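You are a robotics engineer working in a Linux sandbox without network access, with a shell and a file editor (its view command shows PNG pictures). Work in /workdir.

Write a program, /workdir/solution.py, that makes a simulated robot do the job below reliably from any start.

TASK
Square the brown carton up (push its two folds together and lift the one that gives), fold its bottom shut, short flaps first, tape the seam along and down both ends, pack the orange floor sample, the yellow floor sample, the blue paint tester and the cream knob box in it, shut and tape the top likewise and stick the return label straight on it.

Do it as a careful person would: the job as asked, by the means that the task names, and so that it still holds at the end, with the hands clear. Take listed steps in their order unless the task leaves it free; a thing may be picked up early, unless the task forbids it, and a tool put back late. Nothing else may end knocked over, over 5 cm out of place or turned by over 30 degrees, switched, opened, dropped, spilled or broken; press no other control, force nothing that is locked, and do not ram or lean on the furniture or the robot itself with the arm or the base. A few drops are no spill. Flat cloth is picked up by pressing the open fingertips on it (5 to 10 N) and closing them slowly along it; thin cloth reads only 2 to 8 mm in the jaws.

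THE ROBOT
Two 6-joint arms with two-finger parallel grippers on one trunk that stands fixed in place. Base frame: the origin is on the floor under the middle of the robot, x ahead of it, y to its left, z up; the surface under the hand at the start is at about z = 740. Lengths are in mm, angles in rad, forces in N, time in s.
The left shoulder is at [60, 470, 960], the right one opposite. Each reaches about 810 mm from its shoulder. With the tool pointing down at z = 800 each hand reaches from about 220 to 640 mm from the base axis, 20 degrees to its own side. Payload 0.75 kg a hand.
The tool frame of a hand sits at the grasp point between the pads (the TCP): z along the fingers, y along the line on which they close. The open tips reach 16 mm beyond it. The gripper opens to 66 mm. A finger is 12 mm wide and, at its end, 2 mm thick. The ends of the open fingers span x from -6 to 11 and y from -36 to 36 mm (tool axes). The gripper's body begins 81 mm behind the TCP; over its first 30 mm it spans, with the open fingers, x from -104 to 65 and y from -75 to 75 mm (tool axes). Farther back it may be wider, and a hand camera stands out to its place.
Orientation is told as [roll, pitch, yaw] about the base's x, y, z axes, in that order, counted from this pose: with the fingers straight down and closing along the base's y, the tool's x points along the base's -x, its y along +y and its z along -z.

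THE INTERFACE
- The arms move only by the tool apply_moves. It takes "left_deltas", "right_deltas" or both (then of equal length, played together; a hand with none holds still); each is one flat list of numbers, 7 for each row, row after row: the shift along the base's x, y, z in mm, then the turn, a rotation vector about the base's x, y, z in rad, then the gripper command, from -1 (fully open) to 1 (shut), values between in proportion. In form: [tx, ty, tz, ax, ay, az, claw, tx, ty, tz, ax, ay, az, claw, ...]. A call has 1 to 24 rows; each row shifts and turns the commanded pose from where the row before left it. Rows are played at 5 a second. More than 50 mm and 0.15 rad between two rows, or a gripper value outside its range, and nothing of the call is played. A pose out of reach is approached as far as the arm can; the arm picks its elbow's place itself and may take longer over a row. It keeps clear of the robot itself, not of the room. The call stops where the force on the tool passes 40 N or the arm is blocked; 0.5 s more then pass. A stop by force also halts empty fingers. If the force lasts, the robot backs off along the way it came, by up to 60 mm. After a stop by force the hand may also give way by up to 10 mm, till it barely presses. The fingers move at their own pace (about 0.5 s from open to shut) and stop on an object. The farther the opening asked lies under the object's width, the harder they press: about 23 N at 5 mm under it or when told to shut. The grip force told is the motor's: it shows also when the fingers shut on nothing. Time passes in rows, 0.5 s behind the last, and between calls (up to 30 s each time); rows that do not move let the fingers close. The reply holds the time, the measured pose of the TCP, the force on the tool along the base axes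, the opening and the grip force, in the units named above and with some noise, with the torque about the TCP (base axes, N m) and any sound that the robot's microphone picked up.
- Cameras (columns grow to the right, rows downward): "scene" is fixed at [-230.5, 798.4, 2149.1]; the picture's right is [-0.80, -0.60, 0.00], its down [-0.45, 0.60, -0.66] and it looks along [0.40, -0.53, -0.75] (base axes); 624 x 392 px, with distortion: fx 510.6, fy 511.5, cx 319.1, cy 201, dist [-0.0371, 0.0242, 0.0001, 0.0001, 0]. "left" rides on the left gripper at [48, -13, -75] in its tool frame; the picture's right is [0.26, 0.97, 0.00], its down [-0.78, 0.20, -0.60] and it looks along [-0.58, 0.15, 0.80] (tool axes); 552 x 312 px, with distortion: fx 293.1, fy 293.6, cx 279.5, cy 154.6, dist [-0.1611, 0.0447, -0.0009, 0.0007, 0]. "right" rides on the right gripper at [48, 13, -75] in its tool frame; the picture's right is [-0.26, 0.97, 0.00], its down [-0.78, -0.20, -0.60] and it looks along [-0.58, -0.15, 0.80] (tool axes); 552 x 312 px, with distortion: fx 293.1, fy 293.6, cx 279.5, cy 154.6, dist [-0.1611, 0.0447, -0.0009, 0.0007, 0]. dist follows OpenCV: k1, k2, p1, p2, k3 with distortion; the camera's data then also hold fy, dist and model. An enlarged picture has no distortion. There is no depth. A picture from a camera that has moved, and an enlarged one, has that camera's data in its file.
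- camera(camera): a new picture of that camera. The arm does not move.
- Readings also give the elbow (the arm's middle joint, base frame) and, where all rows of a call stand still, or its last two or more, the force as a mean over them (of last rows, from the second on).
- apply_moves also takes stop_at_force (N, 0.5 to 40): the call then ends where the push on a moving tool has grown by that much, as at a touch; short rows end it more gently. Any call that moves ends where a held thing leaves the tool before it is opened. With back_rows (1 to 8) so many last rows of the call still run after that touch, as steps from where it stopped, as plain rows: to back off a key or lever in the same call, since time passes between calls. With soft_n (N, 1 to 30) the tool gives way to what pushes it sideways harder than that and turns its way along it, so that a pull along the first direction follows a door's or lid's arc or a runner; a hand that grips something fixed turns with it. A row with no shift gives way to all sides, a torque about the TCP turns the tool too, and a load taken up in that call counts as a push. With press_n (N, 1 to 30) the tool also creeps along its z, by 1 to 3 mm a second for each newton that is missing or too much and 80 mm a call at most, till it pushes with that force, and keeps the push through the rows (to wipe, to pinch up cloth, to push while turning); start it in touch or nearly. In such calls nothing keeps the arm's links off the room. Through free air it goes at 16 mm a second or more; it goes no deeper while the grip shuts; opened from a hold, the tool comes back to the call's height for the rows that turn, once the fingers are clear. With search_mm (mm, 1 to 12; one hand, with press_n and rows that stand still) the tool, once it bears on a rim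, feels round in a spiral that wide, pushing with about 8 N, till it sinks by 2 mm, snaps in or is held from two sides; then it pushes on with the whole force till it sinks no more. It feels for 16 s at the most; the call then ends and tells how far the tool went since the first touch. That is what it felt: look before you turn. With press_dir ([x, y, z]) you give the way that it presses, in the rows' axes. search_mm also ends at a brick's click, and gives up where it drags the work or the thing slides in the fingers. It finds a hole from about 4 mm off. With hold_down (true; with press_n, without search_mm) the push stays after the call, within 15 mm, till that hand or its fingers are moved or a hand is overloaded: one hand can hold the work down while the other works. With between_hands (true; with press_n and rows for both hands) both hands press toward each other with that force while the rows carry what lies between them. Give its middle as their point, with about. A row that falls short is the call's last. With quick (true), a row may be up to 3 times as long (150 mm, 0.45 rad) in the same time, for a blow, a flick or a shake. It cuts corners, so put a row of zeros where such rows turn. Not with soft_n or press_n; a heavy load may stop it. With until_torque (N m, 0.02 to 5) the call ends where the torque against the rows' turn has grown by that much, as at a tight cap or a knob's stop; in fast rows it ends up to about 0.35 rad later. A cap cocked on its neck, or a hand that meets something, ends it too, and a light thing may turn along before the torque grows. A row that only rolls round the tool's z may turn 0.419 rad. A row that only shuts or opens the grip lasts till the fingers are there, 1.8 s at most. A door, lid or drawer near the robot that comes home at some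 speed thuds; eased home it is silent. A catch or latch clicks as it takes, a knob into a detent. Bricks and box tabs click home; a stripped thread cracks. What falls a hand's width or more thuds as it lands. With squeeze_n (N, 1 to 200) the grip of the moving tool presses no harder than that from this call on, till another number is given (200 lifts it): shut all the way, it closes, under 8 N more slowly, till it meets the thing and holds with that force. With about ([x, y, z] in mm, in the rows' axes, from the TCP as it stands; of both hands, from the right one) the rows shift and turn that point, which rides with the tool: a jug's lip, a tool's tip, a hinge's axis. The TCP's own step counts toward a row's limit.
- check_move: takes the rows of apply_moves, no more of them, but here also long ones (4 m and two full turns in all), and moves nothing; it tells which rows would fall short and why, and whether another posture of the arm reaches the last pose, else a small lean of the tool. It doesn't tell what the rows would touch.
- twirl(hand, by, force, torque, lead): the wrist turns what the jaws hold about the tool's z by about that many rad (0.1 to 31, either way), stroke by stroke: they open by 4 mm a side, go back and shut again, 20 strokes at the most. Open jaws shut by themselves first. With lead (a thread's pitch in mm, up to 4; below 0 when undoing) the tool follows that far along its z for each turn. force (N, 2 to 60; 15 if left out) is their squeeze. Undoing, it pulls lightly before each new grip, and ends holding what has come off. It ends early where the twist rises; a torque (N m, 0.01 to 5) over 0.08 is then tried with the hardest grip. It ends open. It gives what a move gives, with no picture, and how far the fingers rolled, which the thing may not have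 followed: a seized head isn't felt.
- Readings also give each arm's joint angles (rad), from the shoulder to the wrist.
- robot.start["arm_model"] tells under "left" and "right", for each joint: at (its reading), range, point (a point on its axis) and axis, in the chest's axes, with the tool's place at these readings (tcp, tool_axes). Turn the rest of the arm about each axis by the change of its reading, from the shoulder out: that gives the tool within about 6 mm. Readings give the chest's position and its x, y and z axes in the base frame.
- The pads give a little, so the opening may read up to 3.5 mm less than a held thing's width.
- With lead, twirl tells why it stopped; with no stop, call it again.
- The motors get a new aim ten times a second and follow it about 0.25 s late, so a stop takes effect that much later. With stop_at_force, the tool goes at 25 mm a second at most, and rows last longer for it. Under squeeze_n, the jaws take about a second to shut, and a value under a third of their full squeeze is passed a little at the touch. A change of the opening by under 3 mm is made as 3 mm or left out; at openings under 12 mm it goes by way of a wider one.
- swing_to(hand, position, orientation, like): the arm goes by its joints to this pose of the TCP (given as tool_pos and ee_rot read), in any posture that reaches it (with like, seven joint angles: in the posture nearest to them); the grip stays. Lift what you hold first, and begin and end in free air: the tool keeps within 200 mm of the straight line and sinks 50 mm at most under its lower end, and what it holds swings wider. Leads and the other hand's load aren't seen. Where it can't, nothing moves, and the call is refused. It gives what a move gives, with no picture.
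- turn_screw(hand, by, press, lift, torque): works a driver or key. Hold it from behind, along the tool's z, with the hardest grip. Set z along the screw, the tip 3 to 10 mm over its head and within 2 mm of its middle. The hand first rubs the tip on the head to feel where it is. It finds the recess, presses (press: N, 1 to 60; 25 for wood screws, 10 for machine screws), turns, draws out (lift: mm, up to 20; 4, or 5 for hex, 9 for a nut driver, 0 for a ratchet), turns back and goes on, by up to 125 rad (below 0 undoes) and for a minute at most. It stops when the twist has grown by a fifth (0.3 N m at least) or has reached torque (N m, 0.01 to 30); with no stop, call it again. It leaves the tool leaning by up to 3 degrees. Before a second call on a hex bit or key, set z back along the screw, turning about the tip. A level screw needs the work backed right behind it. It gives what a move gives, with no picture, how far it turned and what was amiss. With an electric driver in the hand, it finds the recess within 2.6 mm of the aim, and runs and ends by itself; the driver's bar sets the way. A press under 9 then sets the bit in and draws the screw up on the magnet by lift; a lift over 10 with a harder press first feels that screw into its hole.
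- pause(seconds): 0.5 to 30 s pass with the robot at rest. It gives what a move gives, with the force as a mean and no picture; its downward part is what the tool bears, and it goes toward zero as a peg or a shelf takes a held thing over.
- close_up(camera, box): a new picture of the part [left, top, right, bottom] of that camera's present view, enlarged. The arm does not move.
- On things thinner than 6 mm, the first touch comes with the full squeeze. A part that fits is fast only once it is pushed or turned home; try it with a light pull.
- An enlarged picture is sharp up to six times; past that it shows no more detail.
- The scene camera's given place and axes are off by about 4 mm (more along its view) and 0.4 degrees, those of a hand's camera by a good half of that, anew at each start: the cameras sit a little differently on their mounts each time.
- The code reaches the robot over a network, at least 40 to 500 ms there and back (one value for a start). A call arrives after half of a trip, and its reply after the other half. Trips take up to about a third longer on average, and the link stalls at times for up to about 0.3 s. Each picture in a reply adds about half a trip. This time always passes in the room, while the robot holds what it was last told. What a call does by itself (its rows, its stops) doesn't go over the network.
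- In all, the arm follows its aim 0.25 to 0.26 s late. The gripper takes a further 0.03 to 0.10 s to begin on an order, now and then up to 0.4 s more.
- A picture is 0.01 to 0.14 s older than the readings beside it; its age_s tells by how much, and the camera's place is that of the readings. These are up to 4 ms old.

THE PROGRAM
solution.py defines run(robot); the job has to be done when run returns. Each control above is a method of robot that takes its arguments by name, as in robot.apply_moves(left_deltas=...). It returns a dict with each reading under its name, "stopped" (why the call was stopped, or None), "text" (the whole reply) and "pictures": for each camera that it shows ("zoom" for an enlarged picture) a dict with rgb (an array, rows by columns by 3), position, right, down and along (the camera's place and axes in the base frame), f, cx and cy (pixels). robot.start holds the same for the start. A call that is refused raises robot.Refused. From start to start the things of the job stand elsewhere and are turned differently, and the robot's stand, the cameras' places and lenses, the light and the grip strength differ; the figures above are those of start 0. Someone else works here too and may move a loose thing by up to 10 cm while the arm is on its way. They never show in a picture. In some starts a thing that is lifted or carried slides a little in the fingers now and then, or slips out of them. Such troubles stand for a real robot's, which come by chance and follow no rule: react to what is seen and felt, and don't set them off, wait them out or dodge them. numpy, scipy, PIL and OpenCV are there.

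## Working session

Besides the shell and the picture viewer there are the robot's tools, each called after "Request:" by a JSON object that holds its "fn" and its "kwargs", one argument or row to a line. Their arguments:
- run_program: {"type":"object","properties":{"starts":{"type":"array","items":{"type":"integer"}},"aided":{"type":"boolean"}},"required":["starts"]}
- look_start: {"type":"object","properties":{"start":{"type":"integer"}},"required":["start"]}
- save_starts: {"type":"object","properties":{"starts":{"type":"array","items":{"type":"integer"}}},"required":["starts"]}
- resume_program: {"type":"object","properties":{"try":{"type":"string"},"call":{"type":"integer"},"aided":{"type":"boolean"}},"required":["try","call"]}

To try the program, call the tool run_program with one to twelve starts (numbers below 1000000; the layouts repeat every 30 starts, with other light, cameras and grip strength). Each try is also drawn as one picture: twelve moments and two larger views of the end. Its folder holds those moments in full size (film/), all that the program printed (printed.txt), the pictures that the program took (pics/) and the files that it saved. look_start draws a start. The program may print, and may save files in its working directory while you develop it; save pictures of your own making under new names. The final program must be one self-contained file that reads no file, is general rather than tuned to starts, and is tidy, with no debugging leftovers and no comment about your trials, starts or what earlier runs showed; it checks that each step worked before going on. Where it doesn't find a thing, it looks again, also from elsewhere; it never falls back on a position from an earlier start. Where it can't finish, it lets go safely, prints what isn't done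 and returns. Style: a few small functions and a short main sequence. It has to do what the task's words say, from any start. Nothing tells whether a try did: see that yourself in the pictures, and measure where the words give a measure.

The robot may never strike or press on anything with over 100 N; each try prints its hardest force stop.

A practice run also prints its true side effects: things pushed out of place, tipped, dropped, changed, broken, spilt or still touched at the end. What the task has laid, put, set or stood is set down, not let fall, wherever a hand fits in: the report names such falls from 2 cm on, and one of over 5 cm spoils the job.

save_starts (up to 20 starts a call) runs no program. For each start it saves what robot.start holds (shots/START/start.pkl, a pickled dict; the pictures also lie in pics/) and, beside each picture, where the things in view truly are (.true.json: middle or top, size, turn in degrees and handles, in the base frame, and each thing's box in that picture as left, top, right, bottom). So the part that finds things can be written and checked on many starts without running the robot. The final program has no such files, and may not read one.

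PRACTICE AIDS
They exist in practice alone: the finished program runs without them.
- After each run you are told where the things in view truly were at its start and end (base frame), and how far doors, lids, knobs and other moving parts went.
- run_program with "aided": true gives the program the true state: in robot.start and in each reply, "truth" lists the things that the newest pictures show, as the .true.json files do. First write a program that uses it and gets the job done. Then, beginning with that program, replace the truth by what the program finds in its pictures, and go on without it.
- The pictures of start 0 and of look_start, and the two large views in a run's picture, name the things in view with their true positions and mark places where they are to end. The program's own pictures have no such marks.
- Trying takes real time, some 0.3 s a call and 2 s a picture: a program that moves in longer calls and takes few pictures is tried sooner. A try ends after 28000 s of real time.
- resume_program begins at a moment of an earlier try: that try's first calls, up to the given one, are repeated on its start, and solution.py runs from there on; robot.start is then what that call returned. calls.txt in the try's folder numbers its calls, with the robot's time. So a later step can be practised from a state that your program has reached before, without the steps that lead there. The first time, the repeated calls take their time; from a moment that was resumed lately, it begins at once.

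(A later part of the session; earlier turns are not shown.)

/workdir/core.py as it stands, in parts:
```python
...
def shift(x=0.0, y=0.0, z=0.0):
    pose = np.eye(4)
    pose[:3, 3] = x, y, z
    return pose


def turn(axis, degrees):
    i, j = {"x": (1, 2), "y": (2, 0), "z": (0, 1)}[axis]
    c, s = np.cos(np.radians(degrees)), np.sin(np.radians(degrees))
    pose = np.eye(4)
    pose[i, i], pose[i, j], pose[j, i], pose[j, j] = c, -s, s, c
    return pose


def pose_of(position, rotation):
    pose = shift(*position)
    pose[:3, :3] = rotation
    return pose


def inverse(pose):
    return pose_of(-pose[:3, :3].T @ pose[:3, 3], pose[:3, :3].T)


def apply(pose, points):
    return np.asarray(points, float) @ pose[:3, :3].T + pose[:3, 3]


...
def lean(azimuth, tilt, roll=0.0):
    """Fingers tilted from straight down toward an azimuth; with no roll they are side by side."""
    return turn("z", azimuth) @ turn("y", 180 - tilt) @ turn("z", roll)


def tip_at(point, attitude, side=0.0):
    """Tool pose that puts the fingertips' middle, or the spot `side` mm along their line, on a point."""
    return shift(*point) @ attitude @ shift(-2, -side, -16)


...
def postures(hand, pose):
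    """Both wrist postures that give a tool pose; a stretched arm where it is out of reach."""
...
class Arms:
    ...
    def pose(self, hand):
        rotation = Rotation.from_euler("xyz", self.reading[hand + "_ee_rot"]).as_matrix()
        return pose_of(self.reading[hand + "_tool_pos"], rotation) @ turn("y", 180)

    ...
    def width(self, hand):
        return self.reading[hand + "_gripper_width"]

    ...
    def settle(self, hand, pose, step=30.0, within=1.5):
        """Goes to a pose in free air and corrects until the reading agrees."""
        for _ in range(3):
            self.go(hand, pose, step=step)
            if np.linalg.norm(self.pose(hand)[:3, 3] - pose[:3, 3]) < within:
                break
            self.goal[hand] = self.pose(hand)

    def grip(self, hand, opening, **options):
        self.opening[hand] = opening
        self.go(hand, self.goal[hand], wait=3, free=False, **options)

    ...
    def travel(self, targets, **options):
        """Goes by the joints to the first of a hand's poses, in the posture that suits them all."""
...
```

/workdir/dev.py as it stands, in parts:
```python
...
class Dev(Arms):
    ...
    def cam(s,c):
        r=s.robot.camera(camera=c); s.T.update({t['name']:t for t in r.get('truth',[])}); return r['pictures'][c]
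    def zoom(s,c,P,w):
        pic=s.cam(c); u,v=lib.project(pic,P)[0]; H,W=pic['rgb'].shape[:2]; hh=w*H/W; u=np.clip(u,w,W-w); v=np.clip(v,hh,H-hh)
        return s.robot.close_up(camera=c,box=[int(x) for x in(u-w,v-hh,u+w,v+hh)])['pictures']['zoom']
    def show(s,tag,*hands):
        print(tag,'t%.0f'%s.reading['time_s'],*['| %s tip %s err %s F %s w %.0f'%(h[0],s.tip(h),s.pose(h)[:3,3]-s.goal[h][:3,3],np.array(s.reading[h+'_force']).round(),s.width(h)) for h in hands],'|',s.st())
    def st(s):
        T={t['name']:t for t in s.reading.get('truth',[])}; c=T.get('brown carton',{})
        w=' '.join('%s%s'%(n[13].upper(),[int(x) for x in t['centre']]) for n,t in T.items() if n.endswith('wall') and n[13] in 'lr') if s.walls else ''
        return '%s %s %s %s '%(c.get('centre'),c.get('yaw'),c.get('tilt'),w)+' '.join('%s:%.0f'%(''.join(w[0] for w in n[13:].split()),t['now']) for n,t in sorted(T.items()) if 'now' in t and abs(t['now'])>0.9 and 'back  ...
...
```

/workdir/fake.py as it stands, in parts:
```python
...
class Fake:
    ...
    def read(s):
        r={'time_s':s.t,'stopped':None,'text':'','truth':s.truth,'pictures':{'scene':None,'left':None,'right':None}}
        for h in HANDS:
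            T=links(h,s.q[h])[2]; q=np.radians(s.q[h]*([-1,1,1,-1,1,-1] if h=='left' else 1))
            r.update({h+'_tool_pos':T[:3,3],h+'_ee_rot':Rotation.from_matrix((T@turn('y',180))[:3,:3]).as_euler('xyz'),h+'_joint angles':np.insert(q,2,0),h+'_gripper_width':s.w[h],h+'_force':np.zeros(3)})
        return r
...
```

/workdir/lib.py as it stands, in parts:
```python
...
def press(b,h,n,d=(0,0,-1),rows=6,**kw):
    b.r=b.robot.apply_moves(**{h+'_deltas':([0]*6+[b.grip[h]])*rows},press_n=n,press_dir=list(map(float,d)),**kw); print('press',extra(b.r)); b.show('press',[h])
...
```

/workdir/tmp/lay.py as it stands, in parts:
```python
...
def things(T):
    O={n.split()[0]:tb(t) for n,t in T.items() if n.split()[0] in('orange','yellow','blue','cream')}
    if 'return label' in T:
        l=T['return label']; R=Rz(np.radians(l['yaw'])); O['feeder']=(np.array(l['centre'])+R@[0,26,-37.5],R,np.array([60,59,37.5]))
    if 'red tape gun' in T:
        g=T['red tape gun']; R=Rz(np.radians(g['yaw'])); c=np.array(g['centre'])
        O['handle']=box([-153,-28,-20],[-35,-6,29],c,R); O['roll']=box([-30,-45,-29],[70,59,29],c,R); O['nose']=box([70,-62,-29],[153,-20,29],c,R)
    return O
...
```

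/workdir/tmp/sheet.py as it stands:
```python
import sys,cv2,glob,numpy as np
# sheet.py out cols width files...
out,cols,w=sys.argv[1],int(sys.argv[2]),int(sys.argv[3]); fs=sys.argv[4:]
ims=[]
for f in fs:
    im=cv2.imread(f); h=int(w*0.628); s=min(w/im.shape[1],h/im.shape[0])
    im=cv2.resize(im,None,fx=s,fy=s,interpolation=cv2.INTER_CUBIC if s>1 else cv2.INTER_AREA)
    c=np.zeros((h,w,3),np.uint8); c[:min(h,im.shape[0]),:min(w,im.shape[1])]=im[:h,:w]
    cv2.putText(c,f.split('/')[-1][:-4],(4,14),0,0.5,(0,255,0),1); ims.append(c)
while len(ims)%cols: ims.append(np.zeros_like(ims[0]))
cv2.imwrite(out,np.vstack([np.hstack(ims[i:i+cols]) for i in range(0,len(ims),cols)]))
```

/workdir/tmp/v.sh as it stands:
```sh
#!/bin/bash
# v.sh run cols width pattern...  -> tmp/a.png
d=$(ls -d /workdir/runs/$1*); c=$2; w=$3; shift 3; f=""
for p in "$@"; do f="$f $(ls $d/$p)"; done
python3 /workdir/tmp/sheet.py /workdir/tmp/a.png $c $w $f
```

View /workdir/tmp/a.png

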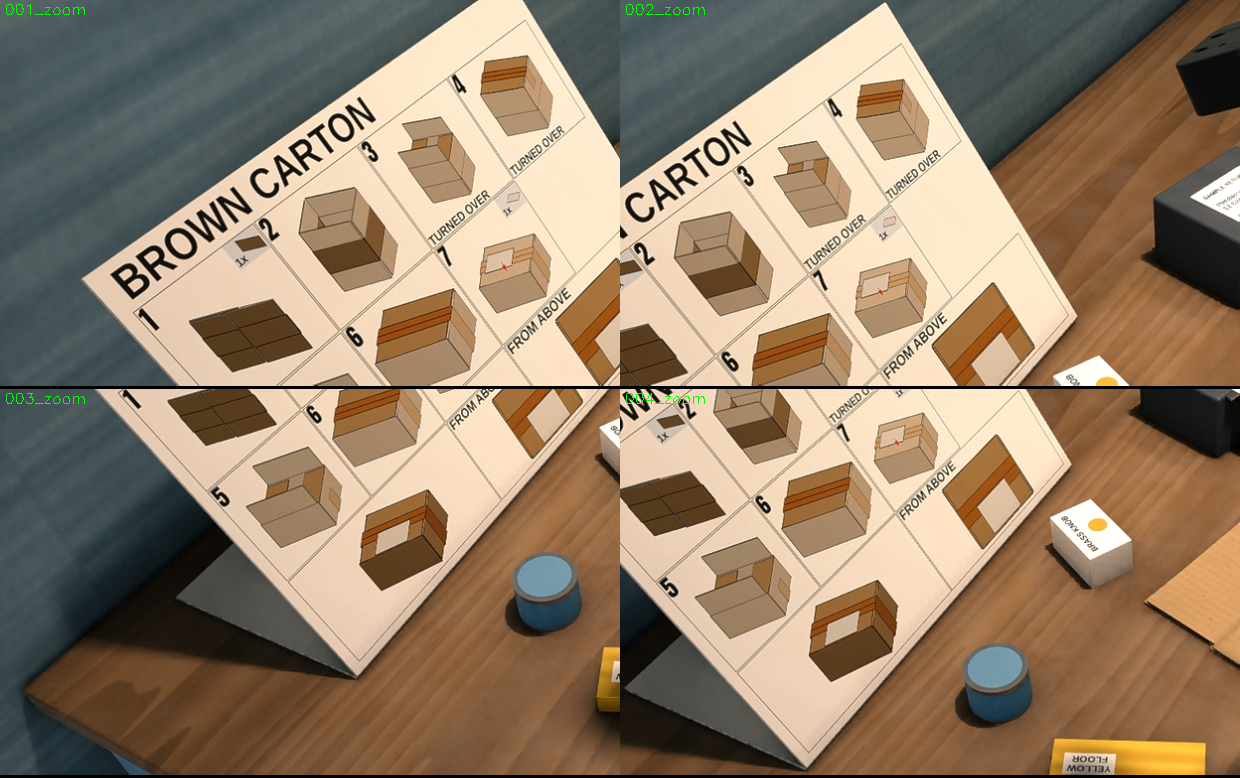

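```bash
cd /workdir; cat >> steps.py <<'E'
G0=pose_of([0,0,0],np.array([[0,0,-1],[0,-1,0],[-1,0,0.]]).T)
ROLLER=np.array([141,-50,0.])
def gun_at(B,y,z,b,x=0): return B@shift(x,y,z)@turn('x',-b)@G0@shift(*-ROLLER)
def gun_in_hand(a,tag=''):
    """tool pose in the gun frame from truth"""
    for c in('scene','right','left'):
        a.T.pop('red tape gun',0); a.cam(c)
        if 'red tape gun' in a.T: break
    g=a.T['red tape gun']; I=inverse(a.pose('right')); c,h=apply(I,[g['centre'],g['handles'][0]]); d=c-h
    droop=np.degrees(np.arctan2(d[2],-d[0])); Rg=inverse(lean(0,droop)); G=shift(*c)@Rg
    print(tag,'gun droop %.0f'%droop,'tcp in gun',inverse(G)[:3,3],'dy %.0f'%d[1],'roller',apply(a.pose('right')@G,ROLLER))
    return inverse(G)
def take_gun(a,G,B):
    R='right'; P=G@shift(-60,-17,6)@lean(0,0); a.opening[R]=55
    a.go(R,shift(0,-60,60)@a.goal[R]); a.travel({R:[shift(z=220)@P,P]}); a.settle(R,shift(z=60)@P); a.settle(R,P,step=10); a.grip(R,0); a.show('gun',R)
    a.load[R]=(3,np.array([-60,15,35.]))
    a.go(R,shift(z=100)@P,step=12); a.go(R,shift(z=370)@P,step=25); H=gun_in_hand(a,'up')
    end=gun_at(B,-200,20,0)@H; p0=a.goal[R][:3,3]; yaw=np.degrees(np.arctan2(G[1,0],G[0,0])); psi=np.degrees(np.arctan2(B[1,0],B[0,0])); droop=np.degrees(np.arctan2(H[0,2],-H[2,2]))
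    a.go(R,*[shift(*(p0+s*(end[:3,3]-p0)))@lean(psi,(90-droop)*s**2,psi-yaw-s*(180+psi-yaw)) for s in np.linspace(0,1,9)[1:]],end)
    return gun_in_hand(a,'hang')
E
cat > solution.py <<'E'
import sys
sys.path.insert(0,'/workdir')
from steps import *
def run(robot):
    a=Dev(robot); R='right'
    B=shift(384,-87,918)@turn('z',23)
    H=take_gun(a,shift(452,-318,769)@turn('z',5),B); a.mem['H']=H; a.contact[R]=apply(inverse(H),ROLLER)
    def P(y,z,b): return gun_at(B,y,z,b)@H
    def F(y,z): return B[:3,:3]@[0,y,z]
    def roller(tag):
        print(tag,'roller',apply(inverse(B)@a.pose(R)@inverse(H),ROLLER),'F',(B[:3,:3].T@a.reading['right_force']).round(),a.st(),[l for l in a.reading['text'].split('\n') if 'sound' in l or 'hear' in l])
    a.settle(R,P(-150,-45,-35)); roller('near'); gun_in_hand(a)
    a.go(R,P(-125,-45,-35),step=5,free=False); a.go(R,P(-125,-45,-35),push=F(5,0),wait=3,free=False); roller('wall'); gun_in_hand(a); a.zoom('scene',apply(B,[0,-110,0]),60)
    a.go(R,P(-125,-5,-35),step=5,free=False); roller('up')
    A=np.radians([22,45,67,90]); a.go(R,*[P(-109-16*np.cos(t),2.5+16*np.sin(t),-35+15*t) for t in A],push=[F(5*np.cos(t),-9*np.sin(t)) for t in A],step=4,free=False); roller('corner')
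    a.go(R,P(-50,18.5,-10),step=6,free=False); roller('top'); gun_in_hand(a)
    a.go(R,P(5,18.5,-10),step=6,free=False); roller('top'); a.zoom('scene',apply(B,[0,-60,0]),60); a.cam('right'); a.cam('left'); print(a.T.keys())
E
cat > tmp/f.py <<'E'
import sys; sys.path.insert(0,'/workdir')
from fake import *
import solution, steps
B=shift(384,-87,918)@turn('z',23)
q={'left':postures('left',B@tip_at([0,50,6],lean(-90,45)))[0],'right':postures('right',B@tip_at([30,-30,70],lean(70,35)))[0]}
f=Fake(q)
solution.gun_in_hand=steps.gun_in_hand=lambda a,t='':shift(-60,-17,6)@lean(0,33)
Dev.zoom=lambda *a:None
solution.run(f)
E
python3 tmp/f.py
```

```text
gun |    call 11 {'right': (-15, '[  22.  -17.  110.    2.   28. -182.]')}
   call 12 {'right': (-81, '[  -2.   -1.  123.   85.   41. -248.]')}
   call 13 {'right': (-80, '[  -2.   -4.  124.   84.   39. -247.]')}
   call 14 {'right': (-81, '[  -2.   -1.  124.   85.   40. -248.]')}
near roller [  -1.2 -149.9  -50.8] F [0. 0. 0.] None None None   []
   call 15 {'right': (-81, '[  -1.   -3.  124.   85.   39. -248.]')}
   call 16 {'right': (-80, '[   3.   -5.  126.   87.   36. -247.]')}
wall roller [  -1.6 -101.8  -30.1] F [0. 0. 0.] None None None   []
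   call 17 {'right': (-77, '[   4.   -6.  124.   86.   37. -244.]')}
up roller [  -0.1 -100.8   15.5] F [0. 0. 0.] None None None   []
   call 18 {'right': (-64, '[   5.   -9.  120.   75.   37. -231.]')}
   call 19 {'right': (-17, '[  24.  -16.  113.   15.   27. -184.]')}
corner roller [  -8.7 -122.5    6.9] F [0. 0. 0.] None None None   []
   call 20 {'right': (-3, '[  30.  -15.  111.   -0.   28. -170.]')}
top roller [ -7.5 -63.3   0.7] F [0. 0. 0.] None None None   []
top roller [-6.4 -7.6  0.7] F [0. 0. 0.] None None None   []
dict_keys([])
```

```bash
cd /workdir; cat tmp/lay.py | head -20; cat > tmp/t.py <<'E'
import sys; sys.path.insert(0,'/workdir'); sys.path.insert(0,'/workdir/tmp')
from steps import *
from lay import *
for k in range(30):
    T=things(k); g=T.get('red tape gun')
    if g is None: print(k,'none'); continue
    G=shift(*g['centre'])@turn('z',g['yaw']); h=apply(inverse(G),g['handles'][0])
    q=postures('right',G@shift(-60,-17,6)@lean(0,0,180))[0]; l=T.get('return label',{})
    print(k,g['centre'][:2],g['yaw'],h.round(),q.round(),'label',l.get('centre'),l.get('yaw'))
E
python3 tmp/t.py
```

```text
import sys; sys.path.insert(0,'/workdir')
from geo import *
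import json,glob
def layout(k):
    T={}
    for f in glob.glob('/workdir/shots/%d/pics/*.true.json'%k):
        t=json.load(open(f))
        for x in (t if isinstance(t,list) else t['things']): T[x['name']]=x
    return T
def tb(t):
    s=np.array(t['size'])/2; return (np.array(t['centre']),Rz(np.radians(t['yaw'])),s)
def things(T):
    O={n.split()[0]:tb(t) for n,t in T.items() if n.split()[0] in('orange','yellow','blue','cream')}
    if 'return label' in T:
        l=T['return label']; R=Rz(np.radians(l['yaw'])); O['feeder']=(np.array(l['centre'])+R@[0,26,-37.5],R,np.array([60,59,37.5]))
    if 'red tape gun' in T:
        g=T['red tape gun']; R=Rz(np.radians(g['yaw'])); c=np.array(g['centre'])
        O['handle']=box([-153,-28,-20],[-35,-6,29],c,R); O['roll']=box([-30,-45,-29],[70,59,29],c,R); O['nose']=box([70,-62,-29],[153,-20,29],c,R)
    return O
if __name__=='__main__':Traceback (most recent call last):
  File "/workdir/tmp/t.py", line 5, in <module>
    T=things(k); g=T.get('red tape gun')
  File "/workdir/tmp/lay.py", line 13, in things
    O={n.split()[0]:tb(t) for n,t in T.items() if n.split()[0] in('orange','yellow','blue','cream')}
                                     ^^^^^^^
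AttributeError: 'int' object has no attribute 'items'
```

```bash
cd /workdir; sed -i 's/T=things(k)/T=layout(k)/' tmp/t.py; python3 tmp/t.py
```

```text
Traceback (most recent call last):
  File "/workdir/tmp/t.py", line 8, in <module>
    q=postures('right',G@shift(-60,-17,6)@lean(0,0,180))[0]; l=T.get('return label',{})
                       ~~~~~~~~~~~~~~~~~~^~~~~~~~~~~~~~
ValueError: matmul: Input operand 1 has a mismatch in its core dimension 0, with gufunc signature (n?,k),(k,m?)->(n?,m?) (size 3 is different from 4)
```

```bash
cd /workdir; sed -i 's/from lay import \*/from lay import layout/' tmp/t.py; python3 tmp/t.py | cut -c1-150
```

```text
0 [541.0, -489.0] -7.0 [-94. -18.   0.] [  -4.   31.  103.   -0.   45. -177.] label [678.0, -328.0, 815.0] -93.0
1 [452.0, -418.0] 5.0 [-94. -17.   0.] [   5.   21.  124.   -0.   35. -180.] label [648.0, -300.0, 815.0] -90.0
2 [493.0, -359.0] -1.0 [-94. -17.   0.] [  14.   27.  112.   -0.   41. -165.] label [659.0, -178.0, 815.0] -90.0
3 [503.0, -452.0] 28.0 [-94. -17.   0.] [ -4.  28. 109.   0.  43. 148.] label [725.0, -348.0, 815.0] -83.0
4 [431.0, -336.0] 8.0 [-93. -16.   0.] [  19.   20.  125.   -0.   35. -169.] label [718.0, -260.0, 815.0] -86.0
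5 none
6 [471.0, -503.0] 19.0 [-95. -17.   0.] [-11.  24. 117.   0.  39. 150.] label [695.0, -368.0, 815.0] -97.0
7 [436.0, -469.0] 1.0 [-93. -17.   0.] [ -3.  19. 128.   0.  33. 176.] label [697.0, -331.0, 815.0] -89.0
8 [435.0, -489.0] 5.0 [-94. -17.   0.] [ -7.  19. 128.   0.  34. 168.] label [664.0, -390.0, 815.0] -90.0
9 [426.0, -347.0] -1.0 [-94. -17.   0.] [  19.   19.  127.   -0.   34. -160.] label [642.0, -227.0, 815.0] -79.0
10 [508.0, -455.0] 0.0 [-93. -18.   0.] [ -0.  27. 112.   0.  41. 180.] label [710.0, -297.0, 815.0] -85.0
11 [436.0, -507.0] 6.0 [-93. -17.   0.] [-11.  19. 127.   0.  34. 163.] label [665.0, -362.0, 815.0] -100.0
12 [424.0, -347.0] -13.0 [-93. -17.   0.] [  22.   19.  126.   -0.   34. -145.] label [648.0, -198.0, 815.0] -83.0
13 [452.0, -368.0] 5.0 [-94. -17.   0.] [  13.   22.  122.   -0.   36. -172.] label [648.0, -250.0, 815.0] -90.0
14 none
15 [452.0, -368.0] 5.0 [-94. -17.   0.] [  13.   22.  122.   -0.   36. -172.] label [648.0, -250.0, 815.0] -90.0
16 [438.0, -338.0] 17.0 [-94. -16.   0.] [ 17.  21. 123.   0.  36. 180.] label [700.0, -206.0, 815.0] -99.0
17 [435.0, -264.0] -3.0 [-94. -18.   0.] [  31.   25.  116.   -0.   39. -146.] label [667.0, -182.0, 815.0] -90.0
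18 none
19 [430.0, -321.0] 5.0 [-94. -17.   0.] [  22.   21.  124.   -0.   35. -163.] label [680.0, -251.0, 815.0] -95.0
20 [452.0, -318.0] 5.0 [-94. -17.   0.] [  21.   23.  119.   -0.   38. -164.] label [648.0, -200.0, 815.0] -90.0
21 [425.0, -388.0] 6.0 [-93. -17.   0.] [  11.   18.  129.   -0.   33. -175.] label [680.0, -283.0, 815.0] -66.0
22 [492.0, -382.0] 23.0 [-93. -18.   0.] [  7.  27. 112.   0.  41. 164.] label [746.0, -324.0, 815.0] -74.0
23 [430.0, -359.0] 9.0 [-94. -18.   0.] [  15.   19.  126.   -0.   34. -174.] label [665.0, -200.0, 815.0] -78.0
24 [502.0, -318.0] 5.0 [-94. -17.   0.] [  19.   29.  107.   -0.   43. -166.] label [698.0, -200.0, 815.0] -90.0
25 none
26 [453.0, -332.0] 20.0 [-93. -17.   0.] [ 17.  23. 119.   0.  38. 177.] label [676.0, -276.0, 815.0] -86.0
27 none
28 [452.0, -368.0] 5.0 [-94. -17.   0.] [  13.   22.  122.   -0.   36. -172.] label [648.0, -250.0, 815.0] -90.0
29 none
```

```bash
cd /workdir; python3 - <<'E'
s=open('/workdir/steps.py').read()
s=s[:s.index('def gun_in_hand')]
s+='''def gun_in_hand(a,tag=''):
    """tool pose in the gun frame from truth"""
    for c in('scene','left','right'):
        a.T.pop('red tape gun',0); a.cam(c)
        if 'red tape gun' in a.T: break
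    else: print(tag,'gun unseen'); return
    g=a.T['red tape gun']; I=inverse(a.pose('right')); c,h=apply(I,[g['centre'],g['handles'][0]]); d=c-h
    droop=np.degrees(np.arctan2(d[2],d[0])); Rg=inverse(lean(0,droop,180)); G=shift(*c)@Rg
    print(tag,'gun droop %.0f'%droop,'tcp in gun',inverse(G)[:3,3],'dy %.0f'%d[1],'roller',apply(a.pose('right')@G,ROLLER))
    return inverse(G)
def take_gun(a,G,B):
    R='right'; a.opening[R]=55
    P=next(p for k in(0,3,-3,6,-6,9,-9,12,-12,15,-15) for p in [G@shift(-60,-17,6)@lean(k,0,180)] if abs(postures(R,p)[0][5])<165)
    a.go(R,shift(0,-60,60)@a.goal[R]); a.travel({R:[shift(z=220)@P,P]}); a.settle(R,shift(z=60)@P); a.settle(R,P,step=10); a.grip(R,0); a.show('gun',R)
    a.load[R]=(3,np.array([60,-15,35.]))
    a.go(R,shift(z=100)@P,step=12); a.go(R,shift(z=370)@P,step=25); H=gun_in_hand(a,'up')
    a.travel({R:[gun_at(B,-220,20,0)@H]},step=20)
    return gun_in_hand(a,'hang')
'''
open('/workdir/steps.py','w').write(s)
E
sed -i 's/lean(0,33)/lean(0,33,180)/' tmp/f.py; python3 tmp/f.py
```

```text
   call 2 {'right': (5, '[  22.    1.  103.   -1.   76. -162.]')}
   call 3 {'right': (3, '[  21.    3.  105.    0.   73. -164.]')}
   call 4 {'right': (4, '[  21.   14.  117.   -0.   48. -163.]')}
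   call 5 {'right': (3, '[  21.   16.  117.    0.   48. -164.]')}
   call 6 {'right': (3, '[  21.   17.  117.    0.   46. -164.]')}
   call 7 {'right': (3, '[  21.   23.  119.    0.   38. -164.]')}
gun |    call 8 {'right': (3, '[  21.    9.  113.   -0.   56. -164.]')}
   call 9 {'right': (3, '[  21.    0.   84.   -0.   97. -164.]')}
near roller [  -0.9 -150.1  -50.4] F [0. 0. 0.] None None None   []
wall roller [  -1.6 -101.8  -30.1] F [0. 0. 0.] None None None   []
up roller [  -0.1 -100.8   15.5] F [0. 0. 0.] None None None   []
corner roller [  -8.7 -122.5    6.9] F [0. 0. 0.] None None None   []
top roller [ -7.5 -63.3   0.7] F [0. 0. 0.] None None None   []
top roller [-6.4 -7.6  0.7] F [0. 0. 0.] None None None   []
dict_keys([])
```

Request:
{"fn": "resume_program", "kwargs": {
  "try": "054_start20",
  "call": 122,
  "aided": true
}}

```text
start 20: the program ran to its end; ended at 287 s after 32 calls; force stops 0; side effects: sample carton back bottom is still touched; sample carton front bottom is still touched; tape gun is still touched; picture: runs/055_start20/film.png
truly, at the start (base frame, mm): brown carton middle [428.0, 70.0, 742.0], turned -90.0 degrees; orange floor sample middle [304.0, 298.0, 750.0], turned 29.0 degrees; brown carton inside top [383.0, 70.0, 823.0], turned -90.0 degrees; yellow floor sample middle [416.0, 275.0, 750.0], turned -92.0 degrees; blue paint tester middle [637.0, 248.0, 760.0], turned 18.0 degrees; cream knob box middle [484.0, 366.0, 759.0], turned -83.0 degrees; return label middle [648.0, -200.0, 815.0], turned -90.0 degrees; brown carton back bottom flap middle [337.0, -90.0, 751.0], turned to 0.0 degrees (shut 90.0, open 0.0); brown carton front bottom flap middle [337.0, 70.0, 742.0], turned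 to 0.0 degrees (shut 90.0, open 0.0); brown carton back wall middle [428.0, -90.0, 751.0], turned to 178.0 degrees (shut 90.0, open 0.0); brown carton left bottom flap middle [341.0, 100.0, 748.0], turned to 0.0 degrees (shut 90.0, open 0.0); brown carton left wall middle [428.0, 100.0, 748.0], turned to 2.0 degrees (shut 90.0, open 0.0); brown carton left top flap middle [515.0, 100.0, 748.0], turned to 0.0 degrees (shut 90.0, open 0.0); brown carton back top flap middle [519.0, -90.0, 751.0], turned to 0.0 degrees (shut 90.0, open 0.0); brown carton front top flap middle [519.0, 70.0, 742.0], turned to 0.0 degrees (shut 90.0, open 0.0); red tape gun middle [452.0, -318.0, 769.0], turned 5.0 degrees
truly, at the end (base frame, mm): brown carton middle [311.0, -118.0, 871.0], turned -67.0 degrees; orange floor sample middle [304.0, 298.0, 750.0], turned 29.0 degrees; brown carton inside top [387.0, -86.0, 916.0], turned -67.0 degrees; yellow floor sample middle [416.0, 275.0, 750.0], turned -92.0 degrees; blue paint tester middle [637.0, 248.0, 760.0], turned 18.0 degrees; cream knob box middle [484.0, 366.0, 759.0], turned -83.0 degrees; return label middle [648.0, -200.0, 815.0], turned -90.0 degrees; brown carton left bottom flap middle [358.0, -23.0, 916.0], turned to 93.4 degrees (shut 90.0, open 0.0); brown carton back bottom flap middle [426.0, -74.0, 922.0], turned to 90.4 degrees (shut 90.0, open 0.0); brown carton left wall middle [344.0, 15.0, 871.0], turned to 88.0 degrees (shut 90.0, open 0.0); brown carton front bottom flap middle [349.0, -102.0, 922.0], turned to 90.4 degrees (shut 90.0, open 0.0); red tape gun middle [441.0, -210.0, 1054.0], turned -88.0 degrees; brown carton back wall middle [464.0, -58.0, 871.0], turned to 92.0 degrees (shut 90.0, open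 0.0); brown carton right bottom flap middle [417.0, -153.0, 916.0], turned to 93.3 degrees (shut 90.0, open 0.0); brown carton left top flap middle [344.0, 15.0, 784.0], turned to -0.2 degrees (shut 90.0, open 0.0); brown carton back top flap middle [463.0, -59.0, 780.0], turned to 1.6 degrees (shut 90.0, open 0.0)
truly, parts that move: brown carton back bottom flap turns from 90 (shut) to 0 (open) degrees: 0 at the start, -36.4 to 90.4 on the way, 90.4 at the end; brown carton front bottom flap turns from 90 (shut) to 0 (open) degrees: 0 at the start, 0 to 90.4 on the way, 90.4 at the end; brown carton back wall turns from 90 (shut) to 0 (open) degrees: 178 at the start, 90.8 to 178 on the way, 92 at the end; brown carton left bottom flap turns from 90 (shut) to 0 (open) degrees: 0 at the start, 0 to 93.6 on the way, 93.4 at the end; brown carton left wall turns from 90 (shut) to 0 (open) degrees: 2 at the start, 2 to 89.2 on the way, 88 at the end; brown carton left top flap turns from 90 (shut) to 0 (open) degrees: 0 at the start, -0.2 to 0 on the way, -0.2 at the end; brown carton back top flap turns from 90 (shut) to 0 (open) degrees: 0 at the start, -4.2 to 3.6 on the way, 1.6 at the end; brown carton front top flap turns from 90 (shut) to 0 (open) degrees: 0 at the start, 0 to 3.8 on the way, 3.8 at the end
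gun t250 | r tip [ 395.8 -341.2  758. ] err [ 0.1 -1.1 -1. ] F [-2. -1.  0.] w 22 | [310.0, -119.0, 871.0] -67.0 90  bbf:90 fbf:90 lbf:93 lw:88 rbf:93 rw:88
up gun droop 36 tcp in gun [-65.9 -17.3   2.1] dy -19 roller [ 569.4 -358.1 1025.8]
hang gun droop 35 tcp in gun [-68.4 -19.    2.5] dy -18 roller [ 459.4 -292.9  932.2]
near roller [   0.8 -149.1  -44.6] F [-6.  3. -5.] [311.0, -119.0, 871.0] -67.0 90  bbf:90 btf:1 fbf:90 lbf:93 lw:88 rbf:93 []
 gun droop 35 tcp in gun [-68.2 -16.3   2.5] dy -19 roller [ 441.8 -222.2  875.1]
wall roller [   3.3 -125.2  -43.3] F [ 5. -9. -4.] [311.0, -118.0, 871.0] -67.0 90  bbf:90 btf:1 fbf:90 lbf:93 lw:88 rbf:93 []
 gun droop 35 tcp in gun [-68.2 -18.3   2.7] dy -21 roller [ 435.5 -200.6  875.2]
up roller [   2.  -123.7   -7.7] F [  1.  -5. -10.] [311.0, -118.0, 871.0] -67.0 90  bbf:90 btf:1 fbf:90 lbf:93 lw:88 rbf:93 ['heard: rip']
corner roller [ -13.4 -124.2   -6.9] F [-0. -1. -8.] [311.0, -118.0, 871.0] -67.0 90  bbf:90 btf:1 fbf:90 lbf:93 lw:88 rbf:93 []
top roller [  -7.3 -102.9   -9.3] F [-5. -7. -7.] [311.0, -118.0, 871.0] -67.0 90  bbf:90 btf:2 fbf:90 lbf:93 lw:88 rbf:93 []
 gun droop 35 tcp in gun [-66.1 -26.8   2. ] dy -29 roller [ 418.5 -192.8  910.8]
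top roller [ -0.6 -73.7 -12.4] F [ -5. -12.  -6.] [311.0, -118.0, 871.0] -67.0 90  bbf:90 btf:2 fbf:90 lbf:93 lw:88 rbf:93 []
dict_keys(['brown carton', 'orange floor sample', 'brown carton inside', 'yellow floor sample', 'blue paint tester', 'cream knob box', 'return label', 'brown carton left bottom flap', 'brown carton back bottom flap', 'brown carton left wall', 'brown carton front bottom flap', 'brown carton back wall', 'brown carton right bottom flap', 'brown carton left top flap', 'brown carton back top flap', 'brown carton right wall', 'red tape gun'])
```

```bash
cd /workdir; ls runs/055_start20/pics | grep png | tr '\n' ' '; cat runs/055_start20/calls.txt | tail -32 | tr '\n' ';'; tmp/v.sh 055 2 620 'pics/*zoom.png' 'pics/15*_left.png' 'film/11*'
```

```text
162_left.png 173_scene.png 176_scene.png 180_scene.png 183_scene.png 184_scene.png 185_zoom.png 190_scene.png 192_scene.png 193_zoom.png 194_right.png 195_left.png 123 238.0 s apply_moves;124 243.4 s apply_moves;125 245.2 s apply_moves;126 246.2 s apply_moves;127 248.1 s apply_moves;128 248.9 s apply_moves;129 250.3 s apply_moves;130 252.6 s apply_moves;131 255.4 s apply_moves;132 255.5 s camera;133 260.9 s apply_moves;134 264.0 s apply_moves;135 264.0 s camera;136 265.8 s apply_moves;137 266.7 s apply_moves;138 267.5 s apply_moves;139 267.5 s camera;140 269.1 s apply_moves;141 270.9 s apply_moves;142 271.0 s camera;143 271.1 s camera;144 271.2 s close_up;145 273.6 s apply_moves;146 279.0 s apply_moves;147 281.2 s apply_moves;148 284.0 s apply_moves;149 284.1 s camera;150 286.7 s apply_moves;151 286.8 s camera;152 286.8 s close_up;153 286.9 s camera;154 287.0 s camera;ls: cannot access '/workdir/runs/055_start20/pics/15*_left.png': No such file or directory
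```

View /workdir/tmp/a.png

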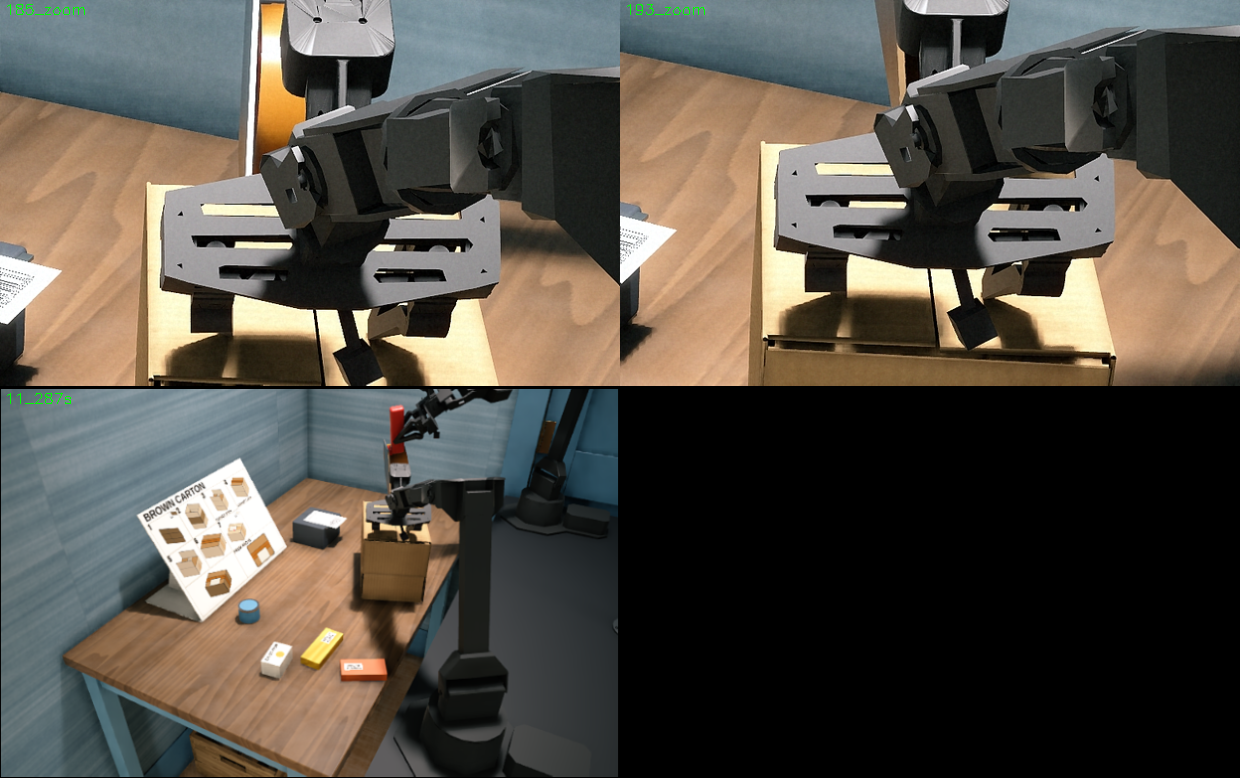

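```bash
cd /workdir; tmp/v.sh 055 2 620 'pics/194_right.png' 'pics/195_left.png'
```

```text
(no output)
```

View /workdir/tmp/a.png

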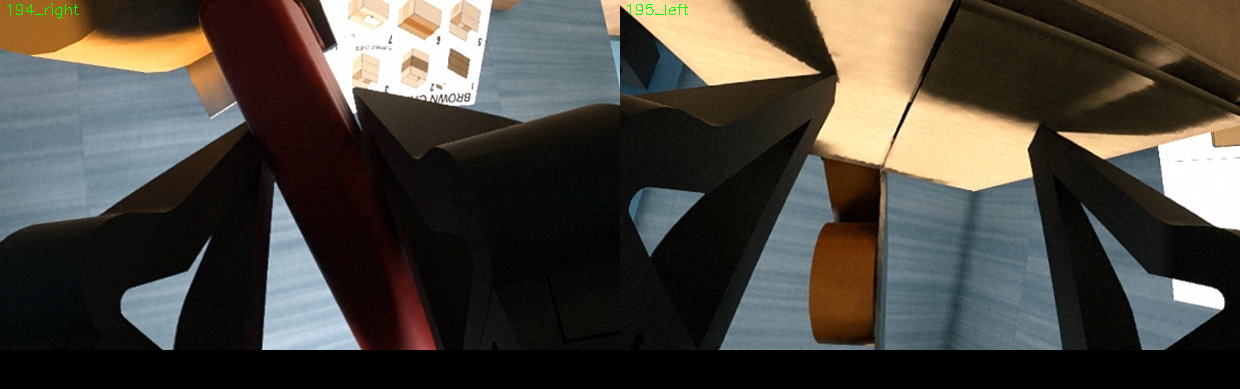

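```bash
cd /workdir; cat >> steps.py <<'E'
RC,CY,CZ=16.,109.,2.5
Q=RC*np.pi/2
def track(s):
    """roller centre (y,z) and outward normal at arc length s from the seam's middle"""
    k=np.sign(s) or 1; t=np.clip((abs(s)-CY)/RC,0,np.pi/2); n=np.array([k*np.sin(t),np.cos(t)])
    return np.array([k*min(abs(s),CY),CZ-max(abs(s)-CY-Q,0)])+RC*n,n
def along(yz):
    S=np.arange(-220,220,0.5); d=[np.linalg.norm(track(s)[0]-yz) for s in S]; s=S[np.argmin(d)]; p,n=track(s); return s,(yz-p)@n
def heard(a): return ' '.join(l for l in a.reading['text'].split('\n') if 'heard' in l)
def roll(a,B,H,S,beta,press,st):
    R='right'
    for s in S:
        p,n=track(s); t=np.array([n[1],-n[0]]); F=st['pull']*t-press(s)*n
        a.go(R,gun_at(B,*p,beta(s),st['x'])@H,push=B[:3,:3]@[0,*F],step=5,free=False)
        m=apply(inverse(B)@a.pose(R)@inverse(H),ROLLER); sm,off=along(m[1:])
        st['pull']=np.clip(st['pull']+0.2*(s-sm),-2,12); st['x']=np.clip(st['x']-0.4*m[0],-20,20)
        print('s %.0f at %.0f off %.0f x %.0f pull %.1f'%(s,sm,off,m[0],st['pull']),'F',(B[:3,:3].T@a.reading['right_force']).round(),'w',a.width(R),a.st().replace('lbf:93','').replace('rbf:93',''),heard(a))
E
cat > solution.py <<'E'
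import sys
sys.path.insert(0,'/workdir')
from steps import *
def run(robot):
    a=Dev(robot); R='right'; H=a.mem['H']
    B=shift(387,-86,918)@turn('z',23); st=a.mem['st']={'pull':2,'x':0}
    roll(a,B,H,[-170,-158,-146,-138,-130,-124,-118,-112,-104,-90,-70,-50,-30,-10],lambda s:np.interp(s,(-140,-90),(-35,-10)),lambda s:np.interp(s,(-140,-125,-100),(4,3,7)),st)
    gun_in_hand(a); a.cam('left'); a.zoom('left',apply(B,[0,-60,6]),110); print(a.T.keys())
E
```

```text
(no output)
```

Request:
{"fn": "resume_program", "kwargs": {
  "try": "055_start20",
  "call": 141,
  "aided": true
}}

```text
start 20: the program ran to its end; ended at 293 s after 18 calls; force stops 0; side effects: sample carton back bottom is still touched; sample carton front bottom is still touched; tape gun is still touched; picture: runs/056_start20/film.png
truly, at the start (base frame, mm): brown carton middle [428.0, 70.0, 742.0], turned -90.0 degrees; orange floor sample middle [304.0, 298.0, 750.0], turned 29.0 degrees; brown carton inside top [383.0, 70.0, 823.0], turned -90.0 degrees; yellow floor sample middle [416.0, 275.0, 750.0], turned -92.0 degrees; blue paint tester middle [637.0, 248.0, 760.0], turned 18.0 degrees; cream knob box middle [484.0, 366.0, 759.0], turned -83.0 degrees; return label middle [648.0, -200.0, 815.0], turned -90.0 degrees; brown carton back bottom flap middle [337.0, -90.0, 751.0], turned to 0.0 degrees (shut 90.0, open 0.0); brown carton front bottom flap middle [337.0, 70.0, 742.0], turned to 0.0 degrees (shut 90.0, open 0.0); brown carton back wall middle [428.0, -90.0, 751.0], turned to 178.0 degrees (shut 90.0, open 0.0); brown carton left bottom flap middle [341.0, 100.0, 748.0], turned to 0.0 degrees (shut 90.0, open 0.0); brown carton left wall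 middle [428.0, 100.0, 748.0], turned to 2.0 degrees (shut 90.0, open 0.0); brown carton left top flap middle [515.0, 100.0, 748.0], turned to 0.0 degrees (shut 90.0, open 0.0); brown carton back top flap middle [519.0, -90.0, 751.0], turned to 0.0 degrees (shut 90.0, open 0.0); brown carton front top flap middle [519.0, 70.0, 742.0], turned to 0.0 degrees (shut 90.0, open 0.0); red tape gun middle [452.0, -318.0, 769.0], turned 5.0 degrees
truly, at the end (base frame, mm): brown carton middle [263.0, -4.0, 871.0], turned -82.0 degrees; orange floor sample middle [304.0, 298.0, 750.0], turned 29.0 degrees; brown carton inside top [344.0, 8.0, 916.0], turned -82.0 degrees; yellow floor sample middle [416.0, 275.0, 750.0], turned -92.0 degrees; blue paint tester middle [637.0, 248.0, 760.0], turned 18.0 degrees; cream knob box middle [484.0, 366.0, 759.0], turned -83.0 degrees; return label middle [648.0, -200.0, 815.0], turned -90.0 degrees; brown carton back bottom flap middle [384.0, 20.0, 931.0], turned to 77.0 degrees (shut 90.0, open 0.0); brown carton right bottom flap middle [352.0, -60.0, 916.0], turned to 93.2 degrees (shut 90.0, open 0.0); brown carton front bottom flap middle [303.0, 2.0, 925.0], turned to 86.3 degrees (shut 90.0, open 0.0); red tape gun middle [394.0, -144.0, 1049.0], turned -144.0 degrees; brown carton back wall middle [424.0, 26.0, 871.0], turned to 87.8 degrees (shut 90.0, open 0.0); brown carton right wall middle [359.0, -100.0, 871.0], turned to 92.2 degrees (shut 90.0, open 0.0); brown carton left bottom flap middle [335.0, 82.0, 916.0], turned to 93.3 degrees (shut 90.0, open 0.0); brown carton left wall middle [327.0, 122.0, 871.0], turned to 92.2 degrees (shut 90.0, open 0.0); brown carton back top flap middle [423.0, 26.0, 780.0],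 turned to 0.5 degrees (shut 90.0, open 0.0)
truly, parts that move: brown carton back bottom flap turns from 90 (shut) to 0 (open) degrees: 0 at the start, 0 to 90.4 on the way, 77 at the end; brown carton front bottom flap turns from 90 (shut) to 0 (open) degrees: 0 at the start, 0 to 90.4 on the way, 86.3 at the end; brown carton back wall turns from 90 (shut) to 0 (open) degrees: 178 at the start, 87.8 to 178 on the way, 87.8 at the end; brown carton left bottom flap turns from 90 (shut) to 0 (open) degrees: 0 at the start, 0 to 93.4 on the way, 93.3 at the end; brown carton left wall turns from 90 (shut) to 0 (open) degrees: 2 at the start, 2 to 92.2 on the way, 92.2 at the end; brown carton left top flap turns from 90 (shut) to 0 (open) degrees: 0 at the start, -0.2 to 0 on the way, -0.2 at the end; brown carton back top flap turns from 90 (shut) to 0 (open) degrees: 0 at the start, -0.4 to 1.5 on the way, 0.5 at the end; brown carton front top flap turns from 90 (shut) to 0 (open) degrees: 0 at the start, 0 to 0 on the way, 0 at the end
s -170 at -166 off -0 x 5 pull 1.3 F [ 1. -3. -9.] w 21.8 [311.0, -118.0, 871.0] -67.0 90  bbf:90 btf:1 fbf:90  lw:88  
s -158 at -157 off -1 x 1 pull 1.1 F [ 2. -5. -9.] w 21.8 [311.0, -118.0, 871.0] -67.0 90  bbf:90 btf:1 fbf:90  lw:88  heard: rip
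s -146 at -145 off -1 x 1 pull 0.9 F [ 2. -3. -9.] w 21.8 [311.0, -118.0, 871.0] -67.0 90  bbf:90 btf:1 fbf:90  lw:88  
s -138 at -136 off -2 x 0 pull 0.4 F [ 2. -5. -6.] w 21.8 [311.0, -118.0, 871.0] -67.0 90  bbf:90 btf:1 fbf:90  lw:88  
s -130 at -132 off -2 x -2 pull 0.9 F [ 1. -3. -7.] w 21.8 [311.0, -118.0, 871.0] -67.0 90  bbf:90 btf:1 fbf:90  lw:88  
s -124 at -128 off -2 x -3 pull 1.7 F [ 3. -4. -8.] w 21.8 [311.0, -118.0, 871.0] -67.0 90  bbf:90 btf:2 fbf:90  lw:88  
s -118 at -127 off -3 x -4 pull 3.5 F [ 1. -3. -7.] w 21.8 [311.0, -118.0, 871.0] -67.0 90  bbf:90 btf:2 fbf:90  lw:88  
s -112 at -133 off -5 x -4 pull 7.7 F [ 2. -5. -8.] w 21.8 [311.0, -118.0, 871.0] -67.0 90  bbf:90 btf:2 fbf:90  lw:88  heard: rip
s -104 at -104 off -15 x -7 pull 7.6 F [ 2. -6. -7.] w 23.2 [311.0, -118.0, 871.0] -67.0 90  bbf:90 btf:2 fbf:90  lw:88  
s -90 at -96 off -18 x -7 pull 8.7 F [-5. -8. -7.] w 23.6 [311.0, -118.0, 871.0] -67.0 90  bbf:90 btf:2 fbf:90  lw:88  
s -70 at -78 off -19 x -4 pull 10.4 F [ -4. -11.  -7.] w 25.4 [311.0, -118.0, 871.0] -67.0 90  bbf:90 btf:2 fbf:90  lw:88  
s -50 at -60 off -21 x -4 pull 12.0 F [ -5. -12.  -8.] w 27.8 [311.0, -118.0, 871.0] -67.0 90  bbf:90 btf:2 fbf:90  lw:88  
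!! t290 stopped in row 5 (right hand): the arm was blocked; the commanded pose is now the measured one []
s -30 at -66 off -24 x 0 pull 12.0 F [ 0. -3. -3.] w 26.6 [310.0, -118.0, 871.0] -67.0 90  bbf:88 btf:2 fbf:88  lw:88  
s -10 at 55 off -8 x -17 pull -1.0 F [-6. -7. -8.] w 27.6 [263.0, -5.0, 871.0] -82.0 90  bbf:78 fbf:87  lw:92  rw:92 
 gun droop 26 tcp in gun [-62.6 -40.9   2.7] dy -46 roller [328.8 -77.5 931.9]
dict_keys(['brown carton', 'orange floor sample', 'brown carton inside', 'yellow floor sample', 'blue paint tester', 'cream knob box', 'return label', 'brown carton left bottom flap', 'brown carton back bottom flap', 'brown carton left wall', 'brown carton front bottom flap', 'brown carton back wall', 'brown carton right bottom flap', 'brown carton left top flap', 'brown carton back top flap', 'brown carton right wall', 'red tape gun'])
```

```bash
cd /workdir; cat >> steps.py <<'E'
def true_roller(a,B,H):
    for c in('right','scene','left'):
        a.T.pop('red tape gun',0); a.cam(c)
        if 'red tape gun' in a.T: break
    g=a.T['red tape gun']; c=np.array(g['centre']); d=c-g['handles'][0]; d/=np.linalg.norm(d); z=(a.pose('right')@inverse(H))[:3,2]; z=z-d*(z@d); z/=np.linalg.norm(z)
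    G=pose_of(c,np.column_stack([d,np.cross(z,d),z]))@turn('z',-10.45); G=inverse(B)@G
    return 'true %s beta %.0f'%(apply(G,ROLLER),np.degrees(np.arctan2(-G[1,0],-G[2,0])))
def tell(a,B,H,tag):
    print(tag,'read',apply(inverse(B)@a.pose('right')@inverse(H),ROLLER),'F',(B[:3,:3].T@a.reading['right_force']).round(),'w',a.width('right'),heard(a),true_roller(a,B,H),a.st().replace('lbf:93','').replace('rbf:93',''))
E
cat > solution.py <<'E'
import sys
sys.path.insert(0,'/workdir')
from steps import *
def run(robot):
    a=Dev(robot); R='right'; H=a.mem['H']
    B=shift(387,-86,918)@turn('z',23)
    tell(a,B,H,'start')
    for y,z,b,fy,fz in ((-125,-25,-35,4,0),(-125,-5,-35,3,0),(-125,10,-35,2,1),(-122,22,-30,0,2),(-112,30,-20,0,2),(-100,28,-10,1,1),(-100,18.5,-5,1,-5),(-80,18.5,0,2,-6),(-60,18.5,0,2,-6),(-30,18.5,0,2,-6)):
        a.go(R,gun_at(B,y,z,b)@H,push=B[:3,:3]@[0,fy,fz],step=5,free=False); tell(a,B,H,(y,z,b))
    a.cam('left'); a.zoom('left',apply(B,[0,-60,6]),110); print(a.T.keys())
E
```

```text
(no output)
```

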